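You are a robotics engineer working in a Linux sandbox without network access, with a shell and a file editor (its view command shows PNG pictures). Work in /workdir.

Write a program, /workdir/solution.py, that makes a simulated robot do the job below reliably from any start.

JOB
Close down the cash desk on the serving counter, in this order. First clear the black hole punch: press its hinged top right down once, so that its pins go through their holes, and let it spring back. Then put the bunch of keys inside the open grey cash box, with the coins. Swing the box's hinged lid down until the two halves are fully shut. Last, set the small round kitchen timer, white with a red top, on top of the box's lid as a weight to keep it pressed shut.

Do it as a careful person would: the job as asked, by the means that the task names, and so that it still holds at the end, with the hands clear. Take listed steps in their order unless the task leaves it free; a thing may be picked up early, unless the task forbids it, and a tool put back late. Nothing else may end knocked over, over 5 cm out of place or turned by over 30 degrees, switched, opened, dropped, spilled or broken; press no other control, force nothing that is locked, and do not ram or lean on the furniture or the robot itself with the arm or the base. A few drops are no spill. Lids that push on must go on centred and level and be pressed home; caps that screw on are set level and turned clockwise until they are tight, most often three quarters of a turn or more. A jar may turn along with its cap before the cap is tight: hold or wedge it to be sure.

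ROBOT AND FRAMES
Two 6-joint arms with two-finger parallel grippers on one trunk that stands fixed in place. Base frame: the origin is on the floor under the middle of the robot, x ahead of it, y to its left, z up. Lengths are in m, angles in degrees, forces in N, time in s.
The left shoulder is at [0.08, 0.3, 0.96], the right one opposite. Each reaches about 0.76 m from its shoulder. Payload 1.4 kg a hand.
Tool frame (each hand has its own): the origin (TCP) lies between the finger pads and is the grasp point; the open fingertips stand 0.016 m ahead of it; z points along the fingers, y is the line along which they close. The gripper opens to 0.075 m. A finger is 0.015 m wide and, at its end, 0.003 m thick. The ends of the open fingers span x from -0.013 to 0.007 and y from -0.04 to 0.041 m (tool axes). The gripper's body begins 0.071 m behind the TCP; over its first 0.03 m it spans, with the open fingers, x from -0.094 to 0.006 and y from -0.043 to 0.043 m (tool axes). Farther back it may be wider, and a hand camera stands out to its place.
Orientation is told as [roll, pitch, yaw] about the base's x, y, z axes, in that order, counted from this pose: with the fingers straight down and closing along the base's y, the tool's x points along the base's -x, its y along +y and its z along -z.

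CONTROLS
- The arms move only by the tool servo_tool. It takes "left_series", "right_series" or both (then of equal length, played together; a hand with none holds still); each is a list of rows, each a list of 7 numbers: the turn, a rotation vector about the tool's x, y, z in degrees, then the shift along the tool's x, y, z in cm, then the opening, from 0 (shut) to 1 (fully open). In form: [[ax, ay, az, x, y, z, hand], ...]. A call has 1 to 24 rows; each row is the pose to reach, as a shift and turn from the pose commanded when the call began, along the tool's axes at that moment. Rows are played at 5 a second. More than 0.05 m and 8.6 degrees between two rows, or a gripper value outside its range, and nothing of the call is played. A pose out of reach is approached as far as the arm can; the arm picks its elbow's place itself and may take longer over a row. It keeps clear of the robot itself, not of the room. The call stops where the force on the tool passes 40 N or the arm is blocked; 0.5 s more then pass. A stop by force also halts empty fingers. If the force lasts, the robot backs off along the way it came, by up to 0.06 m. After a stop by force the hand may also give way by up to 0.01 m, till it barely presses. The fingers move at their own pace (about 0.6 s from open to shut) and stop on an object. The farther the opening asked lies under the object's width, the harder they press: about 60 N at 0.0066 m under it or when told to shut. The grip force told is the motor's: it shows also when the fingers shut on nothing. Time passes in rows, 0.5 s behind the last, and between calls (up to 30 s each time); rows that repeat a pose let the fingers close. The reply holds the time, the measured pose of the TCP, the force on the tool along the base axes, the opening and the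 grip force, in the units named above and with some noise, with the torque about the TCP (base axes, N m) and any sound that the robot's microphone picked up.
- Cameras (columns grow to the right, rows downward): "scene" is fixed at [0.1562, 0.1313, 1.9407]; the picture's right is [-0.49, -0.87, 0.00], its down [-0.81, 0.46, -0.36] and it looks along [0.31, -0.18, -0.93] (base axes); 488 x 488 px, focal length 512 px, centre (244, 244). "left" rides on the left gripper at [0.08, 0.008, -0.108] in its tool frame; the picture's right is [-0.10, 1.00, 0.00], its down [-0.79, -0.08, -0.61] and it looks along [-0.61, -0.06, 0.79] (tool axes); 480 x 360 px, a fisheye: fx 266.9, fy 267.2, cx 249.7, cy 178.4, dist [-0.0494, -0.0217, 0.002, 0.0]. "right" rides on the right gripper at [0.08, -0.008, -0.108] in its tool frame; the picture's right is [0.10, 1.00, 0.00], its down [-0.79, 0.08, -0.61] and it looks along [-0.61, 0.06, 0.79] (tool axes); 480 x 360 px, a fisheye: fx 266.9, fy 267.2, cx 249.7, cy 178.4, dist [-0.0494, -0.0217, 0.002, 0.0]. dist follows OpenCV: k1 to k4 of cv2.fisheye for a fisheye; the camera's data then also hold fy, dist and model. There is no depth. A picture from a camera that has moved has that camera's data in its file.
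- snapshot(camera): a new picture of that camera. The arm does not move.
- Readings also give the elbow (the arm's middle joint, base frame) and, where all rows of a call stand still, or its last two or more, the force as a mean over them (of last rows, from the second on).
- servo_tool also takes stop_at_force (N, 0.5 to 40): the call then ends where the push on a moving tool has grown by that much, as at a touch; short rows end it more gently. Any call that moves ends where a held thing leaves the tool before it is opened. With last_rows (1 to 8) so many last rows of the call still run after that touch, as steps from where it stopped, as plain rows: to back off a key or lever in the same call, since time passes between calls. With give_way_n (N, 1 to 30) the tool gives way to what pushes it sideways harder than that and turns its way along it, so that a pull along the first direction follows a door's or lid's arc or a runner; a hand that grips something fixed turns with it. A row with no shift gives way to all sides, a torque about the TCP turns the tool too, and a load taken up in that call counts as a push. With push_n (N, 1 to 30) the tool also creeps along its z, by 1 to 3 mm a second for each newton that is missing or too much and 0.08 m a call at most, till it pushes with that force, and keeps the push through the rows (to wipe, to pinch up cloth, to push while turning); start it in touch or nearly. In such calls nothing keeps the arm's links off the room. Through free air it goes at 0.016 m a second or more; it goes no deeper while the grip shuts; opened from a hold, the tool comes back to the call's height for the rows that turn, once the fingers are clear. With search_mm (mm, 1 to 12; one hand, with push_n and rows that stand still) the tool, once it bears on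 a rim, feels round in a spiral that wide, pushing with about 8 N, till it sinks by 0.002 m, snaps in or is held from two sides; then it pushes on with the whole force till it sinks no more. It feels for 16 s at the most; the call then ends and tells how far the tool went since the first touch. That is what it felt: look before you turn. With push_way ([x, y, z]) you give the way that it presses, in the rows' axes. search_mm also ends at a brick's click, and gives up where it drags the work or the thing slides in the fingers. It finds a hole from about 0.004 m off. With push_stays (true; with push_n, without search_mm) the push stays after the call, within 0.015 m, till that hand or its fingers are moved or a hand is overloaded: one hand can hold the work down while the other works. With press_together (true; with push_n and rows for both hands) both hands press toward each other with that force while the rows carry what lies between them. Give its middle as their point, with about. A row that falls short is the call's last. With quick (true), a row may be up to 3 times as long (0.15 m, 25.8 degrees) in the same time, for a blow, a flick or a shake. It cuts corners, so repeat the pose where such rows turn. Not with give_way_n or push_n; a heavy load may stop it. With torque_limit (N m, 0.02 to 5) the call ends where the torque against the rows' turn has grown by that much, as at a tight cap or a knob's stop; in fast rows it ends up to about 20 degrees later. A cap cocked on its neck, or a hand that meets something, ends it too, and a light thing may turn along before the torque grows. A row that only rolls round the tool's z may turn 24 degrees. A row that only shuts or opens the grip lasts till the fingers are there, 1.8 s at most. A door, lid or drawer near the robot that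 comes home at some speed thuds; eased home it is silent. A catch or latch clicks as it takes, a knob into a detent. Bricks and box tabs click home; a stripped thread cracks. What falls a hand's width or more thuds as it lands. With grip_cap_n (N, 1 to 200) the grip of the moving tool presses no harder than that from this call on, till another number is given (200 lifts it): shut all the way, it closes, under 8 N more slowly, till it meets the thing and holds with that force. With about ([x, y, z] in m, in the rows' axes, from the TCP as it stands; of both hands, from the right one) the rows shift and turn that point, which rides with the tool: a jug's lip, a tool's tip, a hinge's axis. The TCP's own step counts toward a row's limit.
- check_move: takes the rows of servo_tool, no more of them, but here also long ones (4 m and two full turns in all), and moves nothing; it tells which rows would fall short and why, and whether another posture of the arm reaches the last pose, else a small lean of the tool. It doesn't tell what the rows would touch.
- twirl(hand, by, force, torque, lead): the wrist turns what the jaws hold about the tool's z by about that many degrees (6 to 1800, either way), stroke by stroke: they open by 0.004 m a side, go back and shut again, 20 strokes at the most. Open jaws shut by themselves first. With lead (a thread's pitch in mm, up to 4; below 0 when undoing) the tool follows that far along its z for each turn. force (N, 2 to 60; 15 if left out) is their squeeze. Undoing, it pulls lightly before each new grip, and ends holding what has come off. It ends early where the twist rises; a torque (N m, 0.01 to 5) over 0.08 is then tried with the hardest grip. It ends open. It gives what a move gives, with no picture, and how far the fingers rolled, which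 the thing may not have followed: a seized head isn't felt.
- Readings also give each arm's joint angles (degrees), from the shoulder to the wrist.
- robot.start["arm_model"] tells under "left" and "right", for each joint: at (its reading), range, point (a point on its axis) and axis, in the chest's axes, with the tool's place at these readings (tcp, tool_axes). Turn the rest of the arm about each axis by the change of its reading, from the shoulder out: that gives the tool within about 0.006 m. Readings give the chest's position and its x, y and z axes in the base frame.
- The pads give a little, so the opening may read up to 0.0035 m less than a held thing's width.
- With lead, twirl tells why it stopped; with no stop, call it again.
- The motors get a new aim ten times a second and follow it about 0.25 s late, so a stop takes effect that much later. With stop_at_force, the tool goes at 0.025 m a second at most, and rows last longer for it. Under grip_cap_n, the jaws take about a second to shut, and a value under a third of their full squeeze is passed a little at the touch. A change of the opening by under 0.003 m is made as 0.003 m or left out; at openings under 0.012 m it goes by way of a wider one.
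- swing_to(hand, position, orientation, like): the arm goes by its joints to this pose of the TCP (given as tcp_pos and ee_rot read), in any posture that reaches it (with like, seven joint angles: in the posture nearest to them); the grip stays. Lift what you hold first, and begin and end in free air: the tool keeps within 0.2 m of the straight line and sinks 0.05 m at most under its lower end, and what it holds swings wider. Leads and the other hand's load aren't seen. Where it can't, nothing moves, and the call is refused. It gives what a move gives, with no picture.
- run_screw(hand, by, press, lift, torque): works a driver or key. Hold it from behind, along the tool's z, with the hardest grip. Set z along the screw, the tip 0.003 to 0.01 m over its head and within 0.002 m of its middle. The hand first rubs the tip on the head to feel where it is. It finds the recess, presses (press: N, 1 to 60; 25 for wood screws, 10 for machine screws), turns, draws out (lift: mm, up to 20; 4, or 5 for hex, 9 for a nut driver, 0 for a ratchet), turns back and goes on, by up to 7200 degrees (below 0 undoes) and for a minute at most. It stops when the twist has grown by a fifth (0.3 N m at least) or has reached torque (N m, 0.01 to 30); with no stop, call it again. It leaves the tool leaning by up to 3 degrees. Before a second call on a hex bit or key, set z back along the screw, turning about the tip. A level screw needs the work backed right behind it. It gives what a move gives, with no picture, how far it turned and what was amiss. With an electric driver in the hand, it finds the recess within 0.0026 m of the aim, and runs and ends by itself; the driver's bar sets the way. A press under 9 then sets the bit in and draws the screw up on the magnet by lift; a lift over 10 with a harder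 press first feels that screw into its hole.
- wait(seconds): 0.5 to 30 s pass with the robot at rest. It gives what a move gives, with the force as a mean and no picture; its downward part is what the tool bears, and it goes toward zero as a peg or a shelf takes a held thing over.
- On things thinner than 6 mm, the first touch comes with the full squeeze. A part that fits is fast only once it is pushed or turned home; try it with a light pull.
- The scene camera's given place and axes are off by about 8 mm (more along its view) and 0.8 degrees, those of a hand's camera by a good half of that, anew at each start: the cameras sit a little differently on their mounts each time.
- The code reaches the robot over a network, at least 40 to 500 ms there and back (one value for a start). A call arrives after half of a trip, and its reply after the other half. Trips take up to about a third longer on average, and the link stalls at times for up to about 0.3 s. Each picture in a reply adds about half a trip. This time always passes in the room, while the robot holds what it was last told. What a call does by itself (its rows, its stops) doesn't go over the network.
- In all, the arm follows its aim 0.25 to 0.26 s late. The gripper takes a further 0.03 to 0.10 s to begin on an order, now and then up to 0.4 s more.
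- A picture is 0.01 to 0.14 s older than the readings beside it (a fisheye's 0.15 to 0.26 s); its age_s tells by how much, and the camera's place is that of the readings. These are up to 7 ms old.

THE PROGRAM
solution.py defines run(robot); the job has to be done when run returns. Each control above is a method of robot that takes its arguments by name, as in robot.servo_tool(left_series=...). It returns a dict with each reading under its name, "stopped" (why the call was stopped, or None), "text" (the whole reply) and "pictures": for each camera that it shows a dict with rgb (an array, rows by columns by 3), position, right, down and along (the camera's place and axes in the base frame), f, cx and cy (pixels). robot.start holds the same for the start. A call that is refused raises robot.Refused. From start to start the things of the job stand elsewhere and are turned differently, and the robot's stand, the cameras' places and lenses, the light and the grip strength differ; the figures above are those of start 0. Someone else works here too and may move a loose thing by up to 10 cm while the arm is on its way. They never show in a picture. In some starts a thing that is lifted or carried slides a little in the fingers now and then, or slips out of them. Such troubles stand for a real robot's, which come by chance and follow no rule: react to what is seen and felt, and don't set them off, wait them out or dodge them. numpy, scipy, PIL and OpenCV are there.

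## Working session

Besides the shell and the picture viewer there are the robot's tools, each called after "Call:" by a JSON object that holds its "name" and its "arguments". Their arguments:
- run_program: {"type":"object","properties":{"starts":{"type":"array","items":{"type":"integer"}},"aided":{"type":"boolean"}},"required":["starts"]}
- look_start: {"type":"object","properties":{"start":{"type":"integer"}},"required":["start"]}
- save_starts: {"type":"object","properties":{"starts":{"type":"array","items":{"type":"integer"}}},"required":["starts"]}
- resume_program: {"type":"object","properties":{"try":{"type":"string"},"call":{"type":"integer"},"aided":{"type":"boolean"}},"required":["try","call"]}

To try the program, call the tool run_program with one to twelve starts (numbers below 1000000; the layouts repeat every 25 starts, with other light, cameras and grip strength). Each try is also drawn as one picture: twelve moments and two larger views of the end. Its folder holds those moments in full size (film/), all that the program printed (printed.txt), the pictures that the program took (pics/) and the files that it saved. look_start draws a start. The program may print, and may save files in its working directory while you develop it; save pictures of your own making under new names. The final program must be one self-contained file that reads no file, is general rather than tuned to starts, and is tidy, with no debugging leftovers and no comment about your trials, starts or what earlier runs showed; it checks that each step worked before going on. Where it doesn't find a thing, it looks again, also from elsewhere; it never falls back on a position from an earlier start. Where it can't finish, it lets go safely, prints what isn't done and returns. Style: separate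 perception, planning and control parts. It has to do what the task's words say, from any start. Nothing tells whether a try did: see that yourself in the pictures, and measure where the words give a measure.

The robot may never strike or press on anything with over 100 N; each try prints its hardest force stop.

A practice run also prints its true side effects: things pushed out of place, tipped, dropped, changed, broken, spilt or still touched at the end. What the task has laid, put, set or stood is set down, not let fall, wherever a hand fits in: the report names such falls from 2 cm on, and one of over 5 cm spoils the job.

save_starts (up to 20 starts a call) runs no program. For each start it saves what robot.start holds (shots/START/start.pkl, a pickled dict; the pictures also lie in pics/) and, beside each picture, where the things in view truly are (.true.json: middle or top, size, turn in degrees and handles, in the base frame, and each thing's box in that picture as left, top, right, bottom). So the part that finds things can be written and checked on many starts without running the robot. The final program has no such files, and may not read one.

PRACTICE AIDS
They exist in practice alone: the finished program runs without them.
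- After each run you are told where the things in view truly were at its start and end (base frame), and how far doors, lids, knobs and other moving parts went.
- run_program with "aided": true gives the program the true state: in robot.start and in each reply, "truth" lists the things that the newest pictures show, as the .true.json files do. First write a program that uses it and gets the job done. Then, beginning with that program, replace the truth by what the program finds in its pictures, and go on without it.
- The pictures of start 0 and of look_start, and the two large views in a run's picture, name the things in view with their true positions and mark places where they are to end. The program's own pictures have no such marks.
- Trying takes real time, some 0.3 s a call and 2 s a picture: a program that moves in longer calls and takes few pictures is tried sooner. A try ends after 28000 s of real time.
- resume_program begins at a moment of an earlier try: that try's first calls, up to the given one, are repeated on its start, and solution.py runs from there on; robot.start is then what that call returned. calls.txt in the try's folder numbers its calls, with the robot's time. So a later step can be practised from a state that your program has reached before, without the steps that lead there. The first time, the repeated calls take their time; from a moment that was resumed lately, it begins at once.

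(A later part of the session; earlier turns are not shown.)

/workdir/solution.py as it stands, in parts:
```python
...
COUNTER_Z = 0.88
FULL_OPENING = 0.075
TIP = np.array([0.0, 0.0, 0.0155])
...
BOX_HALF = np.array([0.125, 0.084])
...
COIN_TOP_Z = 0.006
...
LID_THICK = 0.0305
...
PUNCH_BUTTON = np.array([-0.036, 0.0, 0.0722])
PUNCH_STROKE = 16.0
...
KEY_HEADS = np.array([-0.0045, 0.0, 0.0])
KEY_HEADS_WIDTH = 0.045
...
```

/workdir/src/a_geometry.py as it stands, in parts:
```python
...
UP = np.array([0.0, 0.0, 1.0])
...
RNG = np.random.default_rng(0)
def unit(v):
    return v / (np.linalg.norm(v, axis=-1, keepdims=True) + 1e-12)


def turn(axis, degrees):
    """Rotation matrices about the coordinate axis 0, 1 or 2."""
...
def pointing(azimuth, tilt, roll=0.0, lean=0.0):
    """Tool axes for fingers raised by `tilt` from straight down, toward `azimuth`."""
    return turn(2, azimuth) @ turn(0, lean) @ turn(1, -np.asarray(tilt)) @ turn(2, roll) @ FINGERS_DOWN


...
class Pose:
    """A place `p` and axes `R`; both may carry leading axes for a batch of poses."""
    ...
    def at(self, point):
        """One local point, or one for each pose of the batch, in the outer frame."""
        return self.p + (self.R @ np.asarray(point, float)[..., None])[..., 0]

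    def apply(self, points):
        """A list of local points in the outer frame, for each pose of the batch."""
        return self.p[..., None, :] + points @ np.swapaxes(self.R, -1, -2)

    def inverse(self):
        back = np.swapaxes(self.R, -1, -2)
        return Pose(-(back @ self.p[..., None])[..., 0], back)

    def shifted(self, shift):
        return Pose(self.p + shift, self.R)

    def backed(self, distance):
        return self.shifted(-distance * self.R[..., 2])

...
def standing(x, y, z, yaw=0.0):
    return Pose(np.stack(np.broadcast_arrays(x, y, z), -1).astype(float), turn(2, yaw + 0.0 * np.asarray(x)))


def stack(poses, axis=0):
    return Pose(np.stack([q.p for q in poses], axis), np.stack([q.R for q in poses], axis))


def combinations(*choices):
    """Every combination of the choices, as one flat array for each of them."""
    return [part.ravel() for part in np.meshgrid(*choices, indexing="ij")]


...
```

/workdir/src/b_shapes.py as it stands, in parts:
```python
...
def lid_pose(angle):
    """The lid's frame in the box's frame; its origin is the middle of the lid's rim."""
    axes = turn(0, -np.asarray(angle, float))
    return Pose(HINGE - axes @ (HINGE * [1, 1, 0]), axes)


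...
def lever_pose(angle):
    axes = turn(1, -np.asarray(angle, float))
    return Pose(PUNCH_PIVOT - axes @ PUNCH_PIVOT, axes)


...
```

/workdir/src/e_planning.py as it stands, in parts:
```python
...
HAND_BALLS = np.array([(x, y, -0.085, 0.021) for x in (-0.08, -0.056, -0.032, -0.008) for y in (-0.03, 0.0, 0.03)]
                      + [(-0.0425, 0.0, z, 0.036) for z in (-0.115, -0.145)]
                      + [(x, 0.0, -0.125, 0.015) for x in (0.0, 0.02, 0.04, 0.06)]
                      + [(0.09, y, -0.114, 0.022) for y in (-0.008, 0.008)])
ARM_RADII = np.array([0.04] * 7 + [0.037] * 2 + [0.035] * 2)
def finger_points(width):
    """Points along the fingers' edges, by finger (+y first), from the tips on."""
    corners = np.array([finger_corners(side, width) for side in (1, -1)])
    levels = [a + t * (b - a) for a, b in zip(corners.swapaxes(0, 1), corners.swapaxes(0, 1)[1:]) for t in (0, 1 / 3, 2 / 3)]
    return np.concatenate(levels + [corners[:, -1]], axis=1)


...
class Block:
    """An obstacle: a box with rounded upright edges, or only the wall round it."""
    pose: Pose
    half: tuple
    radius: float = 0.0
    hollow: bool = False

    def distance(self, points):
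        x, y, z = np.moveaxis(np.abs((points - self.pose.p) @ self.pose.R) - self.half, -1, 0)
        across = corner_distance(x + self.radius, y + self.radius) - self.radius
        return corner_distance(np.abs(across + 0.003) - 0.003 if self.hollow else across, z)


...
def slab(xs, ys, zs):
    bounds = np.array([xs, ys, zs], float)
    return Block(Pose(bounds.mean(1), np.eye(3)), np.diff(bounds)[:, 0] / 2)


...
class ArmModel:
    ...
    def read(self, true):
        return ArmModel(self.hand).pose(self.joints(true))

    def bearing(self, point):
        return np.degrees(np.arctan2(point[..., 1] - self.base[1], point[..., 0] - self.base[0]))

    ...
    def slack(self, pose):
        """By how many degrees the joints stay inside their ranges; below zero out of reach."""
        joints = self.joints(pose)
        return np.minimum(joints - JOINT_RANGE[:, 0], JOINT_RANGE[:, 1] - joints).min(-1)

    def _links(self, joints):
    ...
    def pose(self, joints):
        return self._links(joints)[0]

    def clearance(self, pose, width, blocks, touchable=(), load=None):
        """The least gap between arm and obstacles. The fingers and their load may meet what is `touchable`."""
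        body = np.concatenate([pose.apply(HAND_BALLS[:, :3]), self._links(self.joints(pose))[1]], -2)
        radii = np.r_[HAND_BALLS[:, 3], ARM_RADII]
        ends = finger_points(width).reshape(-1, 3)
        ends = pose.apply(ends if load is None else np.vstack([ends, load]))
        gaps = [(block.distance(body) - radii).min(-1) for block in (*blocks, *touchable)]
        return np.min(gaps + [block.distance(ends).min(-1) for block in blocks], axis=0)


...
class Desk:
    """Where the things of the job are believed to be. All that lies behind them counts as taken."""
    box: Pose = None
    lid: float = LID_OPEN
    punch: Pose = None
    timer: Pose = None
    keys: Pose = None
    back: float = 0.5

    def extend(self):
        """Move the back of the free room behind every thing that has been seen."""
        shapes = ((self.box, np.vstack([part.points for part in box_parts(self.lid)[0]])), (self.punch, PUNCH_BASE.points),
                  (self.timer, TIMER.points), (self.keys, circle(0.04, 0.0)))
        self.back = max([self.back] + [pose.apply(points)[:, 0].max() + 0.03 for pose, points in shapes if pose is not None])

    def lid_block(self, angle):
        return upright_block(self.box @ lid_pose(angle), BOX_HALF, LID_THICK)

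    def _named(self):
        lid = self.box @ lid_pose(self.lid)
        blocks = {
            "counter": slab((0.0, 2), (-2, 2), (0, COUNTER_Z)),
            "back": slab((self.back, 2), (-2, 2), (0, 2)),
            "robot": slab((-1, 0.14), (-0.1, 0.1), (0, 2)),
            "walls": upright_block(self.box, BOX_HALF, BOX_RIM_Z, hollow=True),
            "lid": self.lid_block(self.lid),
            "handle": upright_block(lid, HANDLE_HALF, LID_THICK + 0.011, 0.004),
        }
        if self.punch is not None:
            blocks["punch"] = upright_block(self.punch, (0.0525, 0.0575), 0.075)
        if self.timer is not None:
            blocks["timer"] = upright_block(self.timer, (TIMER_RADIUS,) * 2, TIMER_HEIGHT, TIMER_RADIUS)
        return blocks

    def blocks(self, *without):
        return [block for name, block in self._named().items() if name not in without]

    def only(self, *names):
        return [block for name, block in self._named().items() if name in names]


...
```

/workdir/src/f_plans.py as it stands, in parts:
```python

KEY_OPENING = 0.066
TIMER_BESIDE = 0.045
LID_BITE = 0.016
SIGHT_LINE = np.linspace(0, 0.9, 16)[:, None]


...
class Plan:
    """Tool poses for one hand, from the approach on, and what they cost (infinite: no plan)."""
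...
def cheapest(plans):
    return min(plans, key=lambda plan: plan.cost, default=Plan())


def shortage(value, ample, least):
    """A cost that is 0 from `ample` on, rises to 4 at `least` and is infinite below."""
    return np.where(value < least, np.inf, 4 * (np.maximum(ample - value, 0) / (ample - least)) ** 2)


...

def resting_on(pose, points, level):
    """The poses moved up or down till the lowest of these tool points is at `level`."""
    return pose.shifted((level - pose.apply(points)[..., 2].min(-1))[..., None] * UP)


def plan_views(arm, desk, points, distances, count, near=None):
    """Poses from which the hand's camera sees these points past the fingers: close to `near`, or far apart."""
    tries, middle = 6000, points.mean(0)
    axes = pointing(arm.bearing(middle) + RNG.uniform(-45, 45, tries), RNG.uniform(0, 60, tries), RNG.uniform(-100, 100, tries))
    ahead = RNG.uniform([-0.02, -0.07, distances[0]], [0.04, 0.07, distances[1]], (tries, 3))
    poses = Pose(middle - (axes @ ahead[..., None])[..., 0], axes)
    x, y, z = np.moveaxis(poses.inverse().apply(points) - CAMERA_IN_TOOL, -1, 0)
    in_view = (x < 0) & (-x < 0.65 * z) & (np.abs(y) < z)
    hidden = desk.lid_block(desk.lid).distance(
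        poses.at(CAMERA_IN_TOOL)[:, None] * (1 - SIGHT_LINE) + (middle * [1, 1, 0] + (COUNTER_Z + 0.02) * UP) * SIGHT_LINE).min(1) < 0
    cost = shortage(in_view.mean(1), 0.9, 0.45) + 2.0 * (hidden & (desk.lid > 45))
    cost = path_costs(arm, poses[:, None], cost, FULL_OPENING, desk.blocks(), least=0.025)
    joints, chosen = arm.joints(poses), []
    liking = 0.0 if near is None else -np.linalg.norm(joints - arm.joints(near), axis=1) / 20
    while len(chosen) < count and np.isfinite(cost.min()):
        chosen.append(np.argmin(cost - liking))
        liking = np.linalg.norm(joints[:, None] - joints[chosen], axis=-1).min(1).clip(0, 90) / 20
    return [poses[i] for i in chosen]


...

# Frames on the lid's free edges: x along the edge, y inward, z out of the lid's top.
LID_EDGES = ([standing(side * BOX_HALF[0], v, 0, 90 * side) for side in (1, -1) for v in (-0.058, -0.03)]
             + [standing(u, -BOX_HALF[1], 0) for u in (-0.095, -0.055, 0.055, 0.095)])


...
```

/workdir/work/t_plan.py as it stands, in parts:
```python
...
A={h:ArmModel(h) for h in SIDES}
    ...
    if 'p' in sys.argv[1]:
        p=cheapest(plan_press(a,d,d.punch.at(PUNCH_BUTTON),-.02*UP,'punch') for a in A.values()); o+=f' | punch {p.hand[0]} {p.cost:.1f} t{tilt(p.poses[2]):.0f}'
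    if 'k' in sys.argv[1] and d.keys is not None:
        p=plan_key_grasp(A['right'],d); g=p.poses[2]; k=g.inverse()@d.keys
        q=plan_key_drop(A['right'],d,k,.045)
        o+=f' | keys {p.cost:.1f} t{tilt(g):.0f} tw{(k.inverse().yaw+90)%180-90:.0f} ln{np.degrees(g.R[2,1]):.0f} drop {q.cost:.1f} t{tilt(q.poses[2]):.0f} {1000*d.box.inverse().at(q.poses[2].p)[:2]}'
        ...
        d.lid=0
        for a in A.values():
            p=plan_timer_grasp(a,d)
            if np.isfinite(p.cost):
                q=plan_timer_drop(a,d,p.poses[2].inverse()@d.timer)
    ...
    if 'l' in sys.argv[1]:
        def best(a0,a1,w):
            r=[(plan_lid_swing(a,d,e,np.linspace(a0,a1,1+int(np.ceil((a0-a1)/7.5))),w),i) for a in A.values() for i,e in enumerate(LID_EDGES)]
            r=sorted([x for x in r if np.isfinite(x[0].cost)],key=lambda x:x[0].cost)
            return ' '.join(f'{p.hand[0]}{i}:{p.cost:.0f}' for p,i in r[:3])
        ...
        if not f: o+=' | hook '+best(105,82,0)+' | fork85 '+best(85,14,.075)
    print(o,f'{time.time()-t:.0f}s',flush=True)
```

```bash
cd /workdir; python3 - <<'EOF'
p='/workdir/src/f_plans.py'; s=open(p).read()
a=s.index('def shortage('); b=s.index('def resting_on(')
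s=s[:a]+'''def shortage(value, ample, tight, least):
    """A cost that is 0 from `ample` on, has risen to 4 at `tight` and is infinite below `least`."""
    return np.where(value < least, np.inf, 4 * (np.maximum(ample - value, 0) / (ample - tight)) ** 2)


def path_costs(arm, paths, cost, width, blocks, touchable=(), load=None, gap=0.005, only_best=False):
    """Add to the cost of each path (candidate, pose) what it lacks in reach and in room."""
    bound = cost + shortage(arm.slack(paths).min(1), 7.0, 1.0, 0.5)
    order = np.argsort(bound)[:np.isfinite(bound).sum()]
    total = np.full(len(bound), np.inf)
    for first in range(0, len(order), 200):
        part = order[first:first + 200]
        if only_best and bound[part[0]] >= total.min():
            break
        room = arm.clearance(paths[part], width, blocks, touchable, load).min(1)
        total[part] = bound[part] + shortage(room, gap + 0.015, gap, gap - 0.007)
    return total


def best_path(arm, paths, *arguments, **options):
    cost = path_costs(arm, paths, *arguments, only_best=True, **options)
    return Plan(arm.hand, paths[cost.argmin()], cost.min())


def with_sequel(plans, sequel):
    """The plan that is cheapest together with what has to follow it."""
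    best = Plan()
    for plan in sorted(plans, key=lambda plan: plan.cost):
        if plan.cost < best.cost:
            best = cheapest([best, replace(plan, cost=plan.cost + sequel(plan).cost)])
    return best


'''+s[b:]
a=s.index('def plan_views(')
s=s[:a]+'''def plan_views(arm, desk, points, distances, count):
    """Poses, unlike each other, from which the hand's camera sees these points past the fingers."""
    tries, middle = 6000, points.mean(0)
    axes = pointing(arm.bearing(middle) + RNG.uniform(-40, 40, tries), RNG.uniform(5, 55, tries), RNG.uniform(-70, 70, tries))
    ahead = RNG.uniform([-0.02, -0.07, distances[0]], [0.04, 0.07, distances[1]], (tries, 3))
    poses = Pose(middle - (axes @ ahead[..., None])[..., 0], axes)
    x, y, z = np.moveaxis(poses.inverse().apply(points) - CAMERA_IN_TOOL, -1, 0)
    cost = shortage(np.mean((x < 0) & (-x < 0.65 * z) & (np.abs(y) < z), axis=1), 0.9, 0.5, 0.3)
    along = np.linspace(0, 0.9, 16)[:, None]
    sight = poses.at(CAMERA_IN_TOOL)[:, None] * (1 - along) + np.r_[middle[:2], COUNTER_Z + 0.02] * along
    cost += 4.0 * (desk.lid_block(desk.lid).distance(sight).min(1) < 0)
    cost = path_costs(arm, poses[:, None], cost, FULL_OPENING, desk.in_transit(), gap=0.025)
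    joints, chosen, novelty = arm.joints(poses), [], 0.0
    while len(chosen) < count and np.isfinite(cost.min()):
        chosen.append(np.argmin(cost - novelty))
        novelty = np.linalg.norm(joints[:, None] - joints[chosen], axis=-1).min(1).clip(0, 80) / 15
    return [poses[i] for i in chosen]


def plan_press(arm, desk, point, stroke, *pressed):
    """Shut fingers that look at `point`, touch it and push it by `stroke`."""
    swing, tilt, roll = combinations(np.arange(-40, 41, 10.0), np.arange(0, 61, 3.0), np.arange(-90, 91, 30.0))
    axes = pointing(arm.bearing(point) + swing, tilt, roll)
    touch = resting_on(Pose(point - axes @ TIP, axes), finger_points(0.0).reshape(-1, 3), point[2])
    paths = stack([touch.backed(0.04).shifted(0.01 * UP), touch.shifted(0.015 * UP), touch, touch.shifted(stroke)], 1)
    cost = tilt / 15 + (swing / 25) ** 2 + np.abs(roll) / 30
    return best_path(arm, paths, cost, 0.0, desk.blocks(*pressed), desk.only(*pressed))


def plan_punch_press(arm, desk):
    button = desk.punch.at(PUNCH_BUTTON)
    return plan_press(arm, desk, button, (desk.punch @ lever_pose(PUNCH_STROKE)).at(PUNCH_BUTTON) - button, "punch")


def plan_lid_press(arm, desk):
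    spots = (desk.box @ lid_pose(0.0)).apply(np.array([(u, -0.05, LID_THICK) for u in (0.0, -0.04, 0.04)]))
    plans = [plan_press(arm, desk, spot, -0.002 * UP, "lid", "walls") for spot in spots]
    return cheapest(replace(plan, cost=plan.cost + extra) for plan, extra in zip(plans, (0, 1, 1)))


def plan_key_drop(arm, desk, keys_in_tool):
    """Lower the held keys onto the floor of the box, about as level as they lay."""
    u, v, heading, pitch, lean, slant = combinations(
        np.arange(-0.066, 0.07, 0.022), np.arange(-0.024, 0.025, 0.016), np.arange(-180, 180, 12.0),
        (-12, 0, 12), (-8, 0, 8), (0.0, 0.7))
    axes = turn(2, heading) @ keys_in_tool.R.T @ turn(1, pitch) @ turn(0, lean)
    load = keys_in_tool.apply(KEY_OUTLINE)
    down = Pose(desk.box.apply(np.c_[u, v, 0 * u]) - axes @ keys_in_tool.p, axes)
    down = resting_on(down, load, desk.box.p[2] + COIN_TOP_Z + 0.002)
    way = UP - slant[:, None] * axes[..., 2] * [1, 1, 0] / np.maximum(np.abs(axes[:, 2, 2:]), 0.5)
    paths = stack([down.shifted(height * way) for height in (0.07, 0.035, 0.0)], 1)
    cost = (u / 0.08) ** 2 + (v / 0.05) ** 2 + (pitch / 12) ** 2 + (lean / 8) ** 2
    return best_path(arm, paths, cost, KEY_RELEASE, desk.blocks("counter"), desk.only("counter"), load)


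def plan_key_grasp(arm, desk):
    """Fingertips on the counter, either side of the keys' heads, such that the hand fits the box too."""
    twist, flip, lean = combinations(np.arange(-40, 41, 10.0), (0, 180), (-8, -4, -2, 0, 2, 4, 8))
    plans = []
    for tilt in np.arange(-40, 51, 5.0):
        axes = pointing(desk.keys.yaw + twist + flip, tilt + 0 * twist, lean=lean)
        grasp = Pose(desk.keys.at(KEY_HEADS) - axes @ TIP, axes)
        grasp = resting_on(grasp, finger_points(KEY_HEADS_WIDTH)[:, :4].reshape(-1, 3), desk.keys.p[2])
        cost = (twist / 18) ** 2 + abs(tilt - 10) / 25 + (lean / 2.5) ** 2
        paths = stack([grasp.backed(0.06), grasp.backed(0.03), grasp], 1)
        plans.append(best_path(arm, paths, cost, KEY_OPENING, desk.blocks("counter"), desk.only("counter")))
    return with_sequel(plans, lambda plan: plan_key_drop(arm, desk, plan.poses[-1].inverse() @ desk.keys))


def plan_timer_drop(arm, desk, timer_in_tool):
    """Stand the held timer on the shut lid, beside the handle, and draw the fingers back."""
    u, v, heading = combinations(np.arange(-0.07, 0.071, 0.01), (-TIMER_BESIDE, TIMER_BESIDE), np.arange(-180, 180, 7.5))
    spots = (desk.box @ lid_pose(0.0)).apply(np.c_[u, v, np.full(len(u), LID_THICK)])
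    down = Pose(spots, turn(2, heading)) @ timer_in_tool.inverse()
    paths = stack([down.shifted(0.03 * UP), down, down.backed(0.04), down.backed(0.075)], 1)
    return best_path(arm, paths, (u / 0.025) ** 2, FULL_OPENING, desk.blocks("lid", "walls", "timer"), desk.only("lid", "walls"))


def plan_timer_grasp(arm, desk):
    """A grasp round the timer's steel base with which it can also be stood on the lid."""
    swing = np.arange(-72, 73, 4.0)
    plans = []
    for tilt, height in zip(*combinations(np.arange(15, 56, 2.5), (0.025, 0.03, 0.035))):
        axes = pointing(arm.bearing(desk.timer.p) + swing, tilt + 0 * swing)
        grasp = Pose(np.tile(desk.timer.p + height * UP, (len(swing), 1)), axes)
        paths = stack([grasp.backed(0.075), grasp.backed(0.04), grasp, grasp.shifted(0.015 * UP)], 1)
        cost = (swing / 50) ** 2 + tilt / 60 + ((height - 0.025) / 0.008) ** 2
        plans.append(best_path(arm, paths, cost, FULL_OPENING, desk.blocks("counter", "timer"), desk.only("counter", "timer")))
    return with_sequel(plans, lambda plan: plan_timer_drop(arm, desk, plan.poses[2].inverse() @ desk.timer))


def lid_forks(edge, axes, pushing):
    """Tool poses with the open fingers round this edge of the lid, and the play that they leave it.

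    `pushing` runs from 1 (the upper finger lies on the lid) to 0 (the lid lies on the lower one).
    """
    local = finger_points(FULL_OPENING) @ (axes.swapaxes(1, 2) @ edge.R)[:, None]
    order = np.argsort(local[:, :, :4, 2].mean(2), axis=1)
    lower, upper = (local[np.arange(len(local)), order[:, i]] for i in (0, 1))
    inward = LID_BITE - np.minimum(lower[:, :4, 1].mean(1), upper[:, :4, 1].mean(1) + 0.03 * (pushing == 0))
    roof = np.where(upper[..., 1] + inward[:, None] > -0.004, upper[..., 2], 1).min(1)
    floor = np.where(lower[..., 1] + inward[:, None] > -0.004, lower[..., 2], -1).max(1)
    play = roof - floor - LID_THICK
    rise = -floor - pushing * np.minimum(play, 0.06)
    return Pose(edge.apply(np.c_[0 * rise, inward, rise]), axes), play


def plan_lid_lead(arm, desk, edge, last):
    """Fork one edge of the lid, lead it down to the angle `last` and slide out from under it."""
    swing, tilt, roll = combinations(np.arange(-75, 76, 12.5), np.arange(20, 96, 12.5), np.arange(-120, 121, 15.0))
    axes = pointing(arm.bearing(desk.box.p) + swing, tilt, roll)
    angles = np.linspace(desk.lid, last, 2 + int(abs(desk.lid - last) / 7.5))
    layers, total = [], 0.0
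    for angle in angles:
        frame = desk.box @ lid_pose(angle) @ edge
        poses, play = lid_forks(frame, axes, np.clip((angle - 50) / 25, 0, 1) if layers else 0.5)
        outside = poses.shifted(-0.035 * unit(frame.R[:, 1] * [1, 1, 0]))
        paths = stack([poses.backed(0.06)] * (not layers) + [poses] + [outside, outside.backed(0.03)] * int(angle == last), 1)
        cost = path_costs(arm, paths, shortage(play, 0.03, 0.014, 0.012), FULL_OPENING, desk.blocks("lid", "handle"),
                          [desk.lid_block(angle)], gap=0.008)
        usable = np.isfinite(cost)
        if not usable.any():
            return Plan()
        joints, came_from = arm.joints(poses[usable]), np.zeros(usable.sum(), int)
        if layers:
            steps = np.linalg.norm(joints[:, None] - layers[-1][1], axis=-1)
            ways = total + np.where(steps < 40, (steps / 20) ** 2, np.inf)
            came_from, total = ways.argmin(1), ways.min(1)
        total = total + cost[usable]
        layers.append((paths[usable], joints, came_from))
    chain, index = [], total.argmin()
    for paths, _, came_from in layers[::-1]:
        chain, index = list(paths[index]) + chain, came_from[index]
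    return Plan(arm.hand, stack(chain), total.min())


def plan_lid_swing(arm, desk):
    """The best way to ease the lid down; the farther it is led, the better."""
    best = Plan()
    for last, extra in ((11.0, 0.0), (16.0, 6.0), (28.0, 25.0), (50.0, 60.0)):
        if extra < best.cost:
            plan = cheapest(plan_lid_lead(arm, desk, edge, last) for edge in LID_EDGES)
            best = cheapest([best, replace(plan, cost=plan.cost + extra)])
    return best
'''
s=s.replace("SIGHT_LINE = np.linspace(0, 0.9, 16)[:, None]\n",'''# Frames on the lid's free edges: x along the edge, y inward, z out of the lid's top.
LID_EDGES = ([standing(side * BOX_HALF[0], v, 0, 90 * side) for side in (1, -1) for v in (-0.058, -0.03)]
             + [standing(u, -BOX_HALF[1], 0) for u in (-0.095, -0.055, 0.055, 0.095)])
''').replace("KEY_OPENING = 0.066\n","KEY_OPENING = 0.066\nKEY_RELEASE = 0.057\n")
open(p,'w').write(s)

p='/workdir/src/e_planning.py'; s=open(p).read()
s=s.replace('''    hollow: bool = False
''','''    hollow: bool = False
    doubt: float = 0.0
''').replace("if self.hollow else across, z)","if self.hollow else across, z) - self.doubt")
s=s.replace("    back: float = 0.5\n","    back: float = 0.5\n    doubt: float = 0.0\n")
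s=s.replace("(0.0525, 0.0575), 0.075)","(0.051, 0.0545), 0.074)")
s=s.replace('''    def only(self, *names):''','''    def in_transit(self):
        """Obstacles on a long way: there the hand also keeps above small things, wherever they are."""
        return [replace(block, doubt=self.doubt) for block in self.blocks()] + [slab((0.0, 2), (-2, 2), (0, COUNTER_Z + 0.055))]

    def only(self, *names):''')
s=s.replace('''    def clearance(self, pose''','''    def balls(self, pose):
        """Centres and radii of balls that cover forearm and hand, less the fingers."""
        centres = np.concatenate([pose.apply(HAND_BALLS[:, :3]), self._links(self.joints(pose))[1]], -2)
        return centres, np.r_[HAND_BALLS[:, 3], ARM_RADII]

    def clearance(self, pose''').replace('''        body = np.concatenate([pose.apply(HAND_BALLS[:, :3]), self._links(self.joints(pose))[1]], -2)
        radii = np.r_[HAND_BALLS[:, 3], ARM_RADII]
''','''        body, radii = self.balls(pose)
''')
open(p,'w').write(s)
p='/workdir/work/t_plan.py'; s=open(p).read()
s=s.replace("plan_press(a,d,d.punch.at(PUNCH_BUTTON),-.02*UP,'punch')","plan_punch_press(a,d)").replace("d,k,.045)","d,k)")
a=s.index("        def best(a0"); b=s.index("    print(o,")
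s=s[:a]+'''        p=cheapest(plan_lid_swing(a,d) for a in A.values()); q=A[p.hand].joints(p.poses)
        o+=f' | lid {p.hand[0]} {p.cost:.1f} n{len(q)} {q[1,3:]} {q[-3,3:]}'
        d.lid=0; p=cheapest(plan_lid_press(a,d) for a in A.values()); o+=f' press {p.hand[0]} {p.cost:.1f} t{tilt(p.poses[2]):.0f}'; d.lid=105
'''+s[b:]
s=s.replace('''        for a in A.values():
            p=plan_timer_grasp(a,d)
            if np''','''        for p in [cheapest(plan_timer_grasp(a,d) for a in A.values())]:
            a=A.get(p.hand)
            if np''')
open(p,'w').write(s)
EOF
cd work; export OMP_NUM_THREADS=1; (python3 t_plan.py ktl $(seq 0 12) > o1.txt 2>&1 &  python3 t_plan.py ktl $(seq 13 24) > o2.txt 2>&1; wait); cat o1.txt o2.txt
```

```text
 0 yaw  -93 | keys 0.3 t15 tw0 ln0 drop 0.1 t15 [ 24. -16.] | timer l 3.2 t32 h30 [-10. -45.] | lid r 6.0 n17 [-2. 67. 18.] [-38.  66.  93.] press r 1.4 t21 2s
 1 yaw -125 | keys 3.0 t5 tw10 ln2 drop 0.1 t5 [ 21. -14.] | timer r 0.5 t28 h25 [-0. 45.] | lid r 4.2 n17 [26. 59. 37.] [-6. 38. 91.] press r 1.0 t15 2s
 2 yaw  101 | keys 4.5 t35 tw-10 ln0 drop 2.6 t24 [-44.  11.] | timer l 2.4 t48 h30 [20. 45.] | lid l 4.1 n17 [-30. -31.  -5.] [-34. -49.  66.] press r 2.4 t36 5s
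 3 yaw -176 | keys 0.6 t25 tw0 ln0 drop 0.0 t25 [  1. -10.] | timer r 0.7 t38 h25 [  0. -45.] | lid r 4.2 n17 [44. -6. -6.] [ 50. -55.   7.] press r 1.4 t21 2s
 4 yaw  -96 | keys 0.3 t15 tw0 ln0 drop 0.1 t15 [ 23. -16.] | timer r 0.9 t30 h25 [  0. -45.] | lid r 10.7 n17 [ 0. 64.  1.] [-37.  67.  93.] press r 1.4 t21 2s
 5 yaw    7 | keys 0.2 t15 tw0 ln0 drop 0.0 t15 [-8. -9.] | timer r 0.9 t35 h25 [ 0. 45.] | lid r 4.0 n17 [ 50. -13. -29.] [ 44.  54. -13.] press r 1.4 t21 3s
 6 yaw    4 | keys 0.5 t20 tw0 ln0 drop 0.1 t20 [-32.  -9.] | timer l 3.1 t48 h30 [-30.  45.] | lid r 3.9 n17 [ 53. -14. -29.] [ 42.  53. -17.] press r 2.0 t30 2s
 7 yaw   20 | keys 0.7 t25 tw-0 ln0 drop 0.1 t25 [-24.  -8.] | timer l 3.5 t50 h30 [-20.  45.] | lid r 3.7 n17 [  1. -24.  -9.] [-26.  16. -69.] press r 2.4 t36 2s
 8 yaw  174 | keys 1.3 t40 tw0 ln0 drop 0.1 t40 [27. -7.] | timer r 1.0 t45 h25 [  0. -45.] | lid r 6.3 n17 [-22.  -5.  -1.] [-52. -22.  57.] press r 2.0 t30 2s
 9 yaw   62 | keys 0.9 t30 tw-0 ln0 drop 0.1 t30 [-25.   8.] | timer l 3.7 t45 h30 [-0. 45.] | lid r 3.3 n17 [-20.  31.   5.] [-34.  54. -50.] press r 3.0 t42 2s
10 yaw -169 | keys 0.0 t10 tw0 ln0 drop 0.0 t10 [ 7. -6.] | timer l 0.8 t32 h25 [  0. -45.] | lid r 7.2 n17 [7. 8. 3.] [-23.  -4.  74.] press r 1.4 t21 2s
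11 yaw   61 | keys 1.9 t25 tw20 ln0 drop 0.1 t25 [-25.  -9.] | timer l 1.0 t45 h25 [ 0. 45.] | lid r 3.3 n17 [-18.  32.   5.] [-35.  55. -49.] press r 2.6 t39 2s
12 yaw   43 | keys 0.2 t15 tw0 ln0 drop 0.0 t15 [-8. -5.] | timer r 0.6 t32 h25 [  0. -45.] | lid r 3.6 n17 [-11.  45.   7.] [-22.  73. -49.] press r 1.8 t27 2s
13 yaw  -86 | keys 0.2 t10 tw0 ln0 drop 0.2 t10 [ 24. -15.] | timer r 0.9 t30 h25 [  0. -45.] | lid l 6.6 n17 [  1. -51.  -9.] [-51. -37. -96.] press r 1.0 t15 2s
14 yaw   96 | keys 2.7 t40 tw0 ln0 drop 1.4 t28 [-54.  12.] | timer r 0.8 t28 h25 [ 0. 45.] | lid l 4.9 n17 [ 10. -45. -21.] [ 21. -57.  40.] press r 2.2 t33 3s
15 yaw   85 | keys 2.7 t15 tw10 ln0 drop 1.8 t27 [-54.  14.] | timer r 0.4 t25 h25 [ 0. 45.] | lid r 7.4 n17 [22. 60. 53.] [ 14.  79. -31.] press r 2.4 t36 4s
16 yaw  -94 | keys 0.6 t20 tw0 ln0 drop 0.1 t20 [ 0. -9.] | timer l 6.8 t50 h25 [ -0. -45.] | lid r 8.0 n17 [ 3. 65.  1.] [-38.  65.  92.] press r 1.4 t21 3s
17 yaw    4 | keys 0.3 t15 tw0 ln0 drop 0.1 t15 [-30.  -9.] | timer r 0.9 t43 h25 [ 0. 45.] | lid r 3.8 n17 [ 48. -15. -30.] [ 42.  54. -13.] press r 1.6 t24 2s
18 yaw   10 | keys 0.2 t15 tw0 ln0 drop 0.0 t15 [ -8. -10.] | timer r 0.9 t45 h25 [-0. 45.] | lid r 3.7 n17 [ 46. -16. -31.] [ 45.  55. -10.] press r 1.6 t24 2s
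19 yaw -176 | keys 0.2 t15 tw0 ln0 drop 0.0 t15 [-0. -8.] | timer r 1.0 t45 h25 [ -0. -45.] | lid r 5.5 n17 [3. 6. 2.] [-24. -21.  67.] press r 1.4 t21 2s
20 yaw -137 | keys 0.0 t10 tw-0 ln0 drop 0.0 t10 [-2. -7.] | timer r 1.3 t35 h25 [ 0. 45.] | lid r 4.8 n17 [24. 61. 41.] [-7. 40. 93.] press r 1.0 t15 2s
21 yaw    8 | keys 0.7 t20 tw0 ln0 drop 0.3 t20 [-53. -11.] | timer l 1.4 t48 h30 [ 0. 45.] | lid r 4.3 n17 [ 58. -13. -29.] [ 42.  53. -19.] press r 2.2 t33 2s
22 yaw  -86 | keys 0.6 t25 tw0 ln0 drop 0.0 t25 [ -3. -19.] | timer r 0.7 t38 h25 [  0. -45.] | lid l 11.6 n17 [-21. -51.  21.] [-27.  -1. -90.] press r 1.6 t24 2s
23 yaw   17 | keys 0.3 t15 tw0 ln0 drop 0.1 t15 [-30.  -6.] | timer r 1.3 t45 h25 [ 0. 45.] | lid r 4.0 n17 [ 45.  -3. -18.] [ 47.  54. -12.] press r 1.6 t24 2s
24 yaw   21 | keys 0.6 t20 tw0 ln0 drop 0.1 t20 [-31.  -4.] | timer r 1.3 t48 h30 [  0. -45.] | lid r 3.8 n17 [  2. -25. -10.] [-26.  17. -69.] press r 2.1 t30 3s
```

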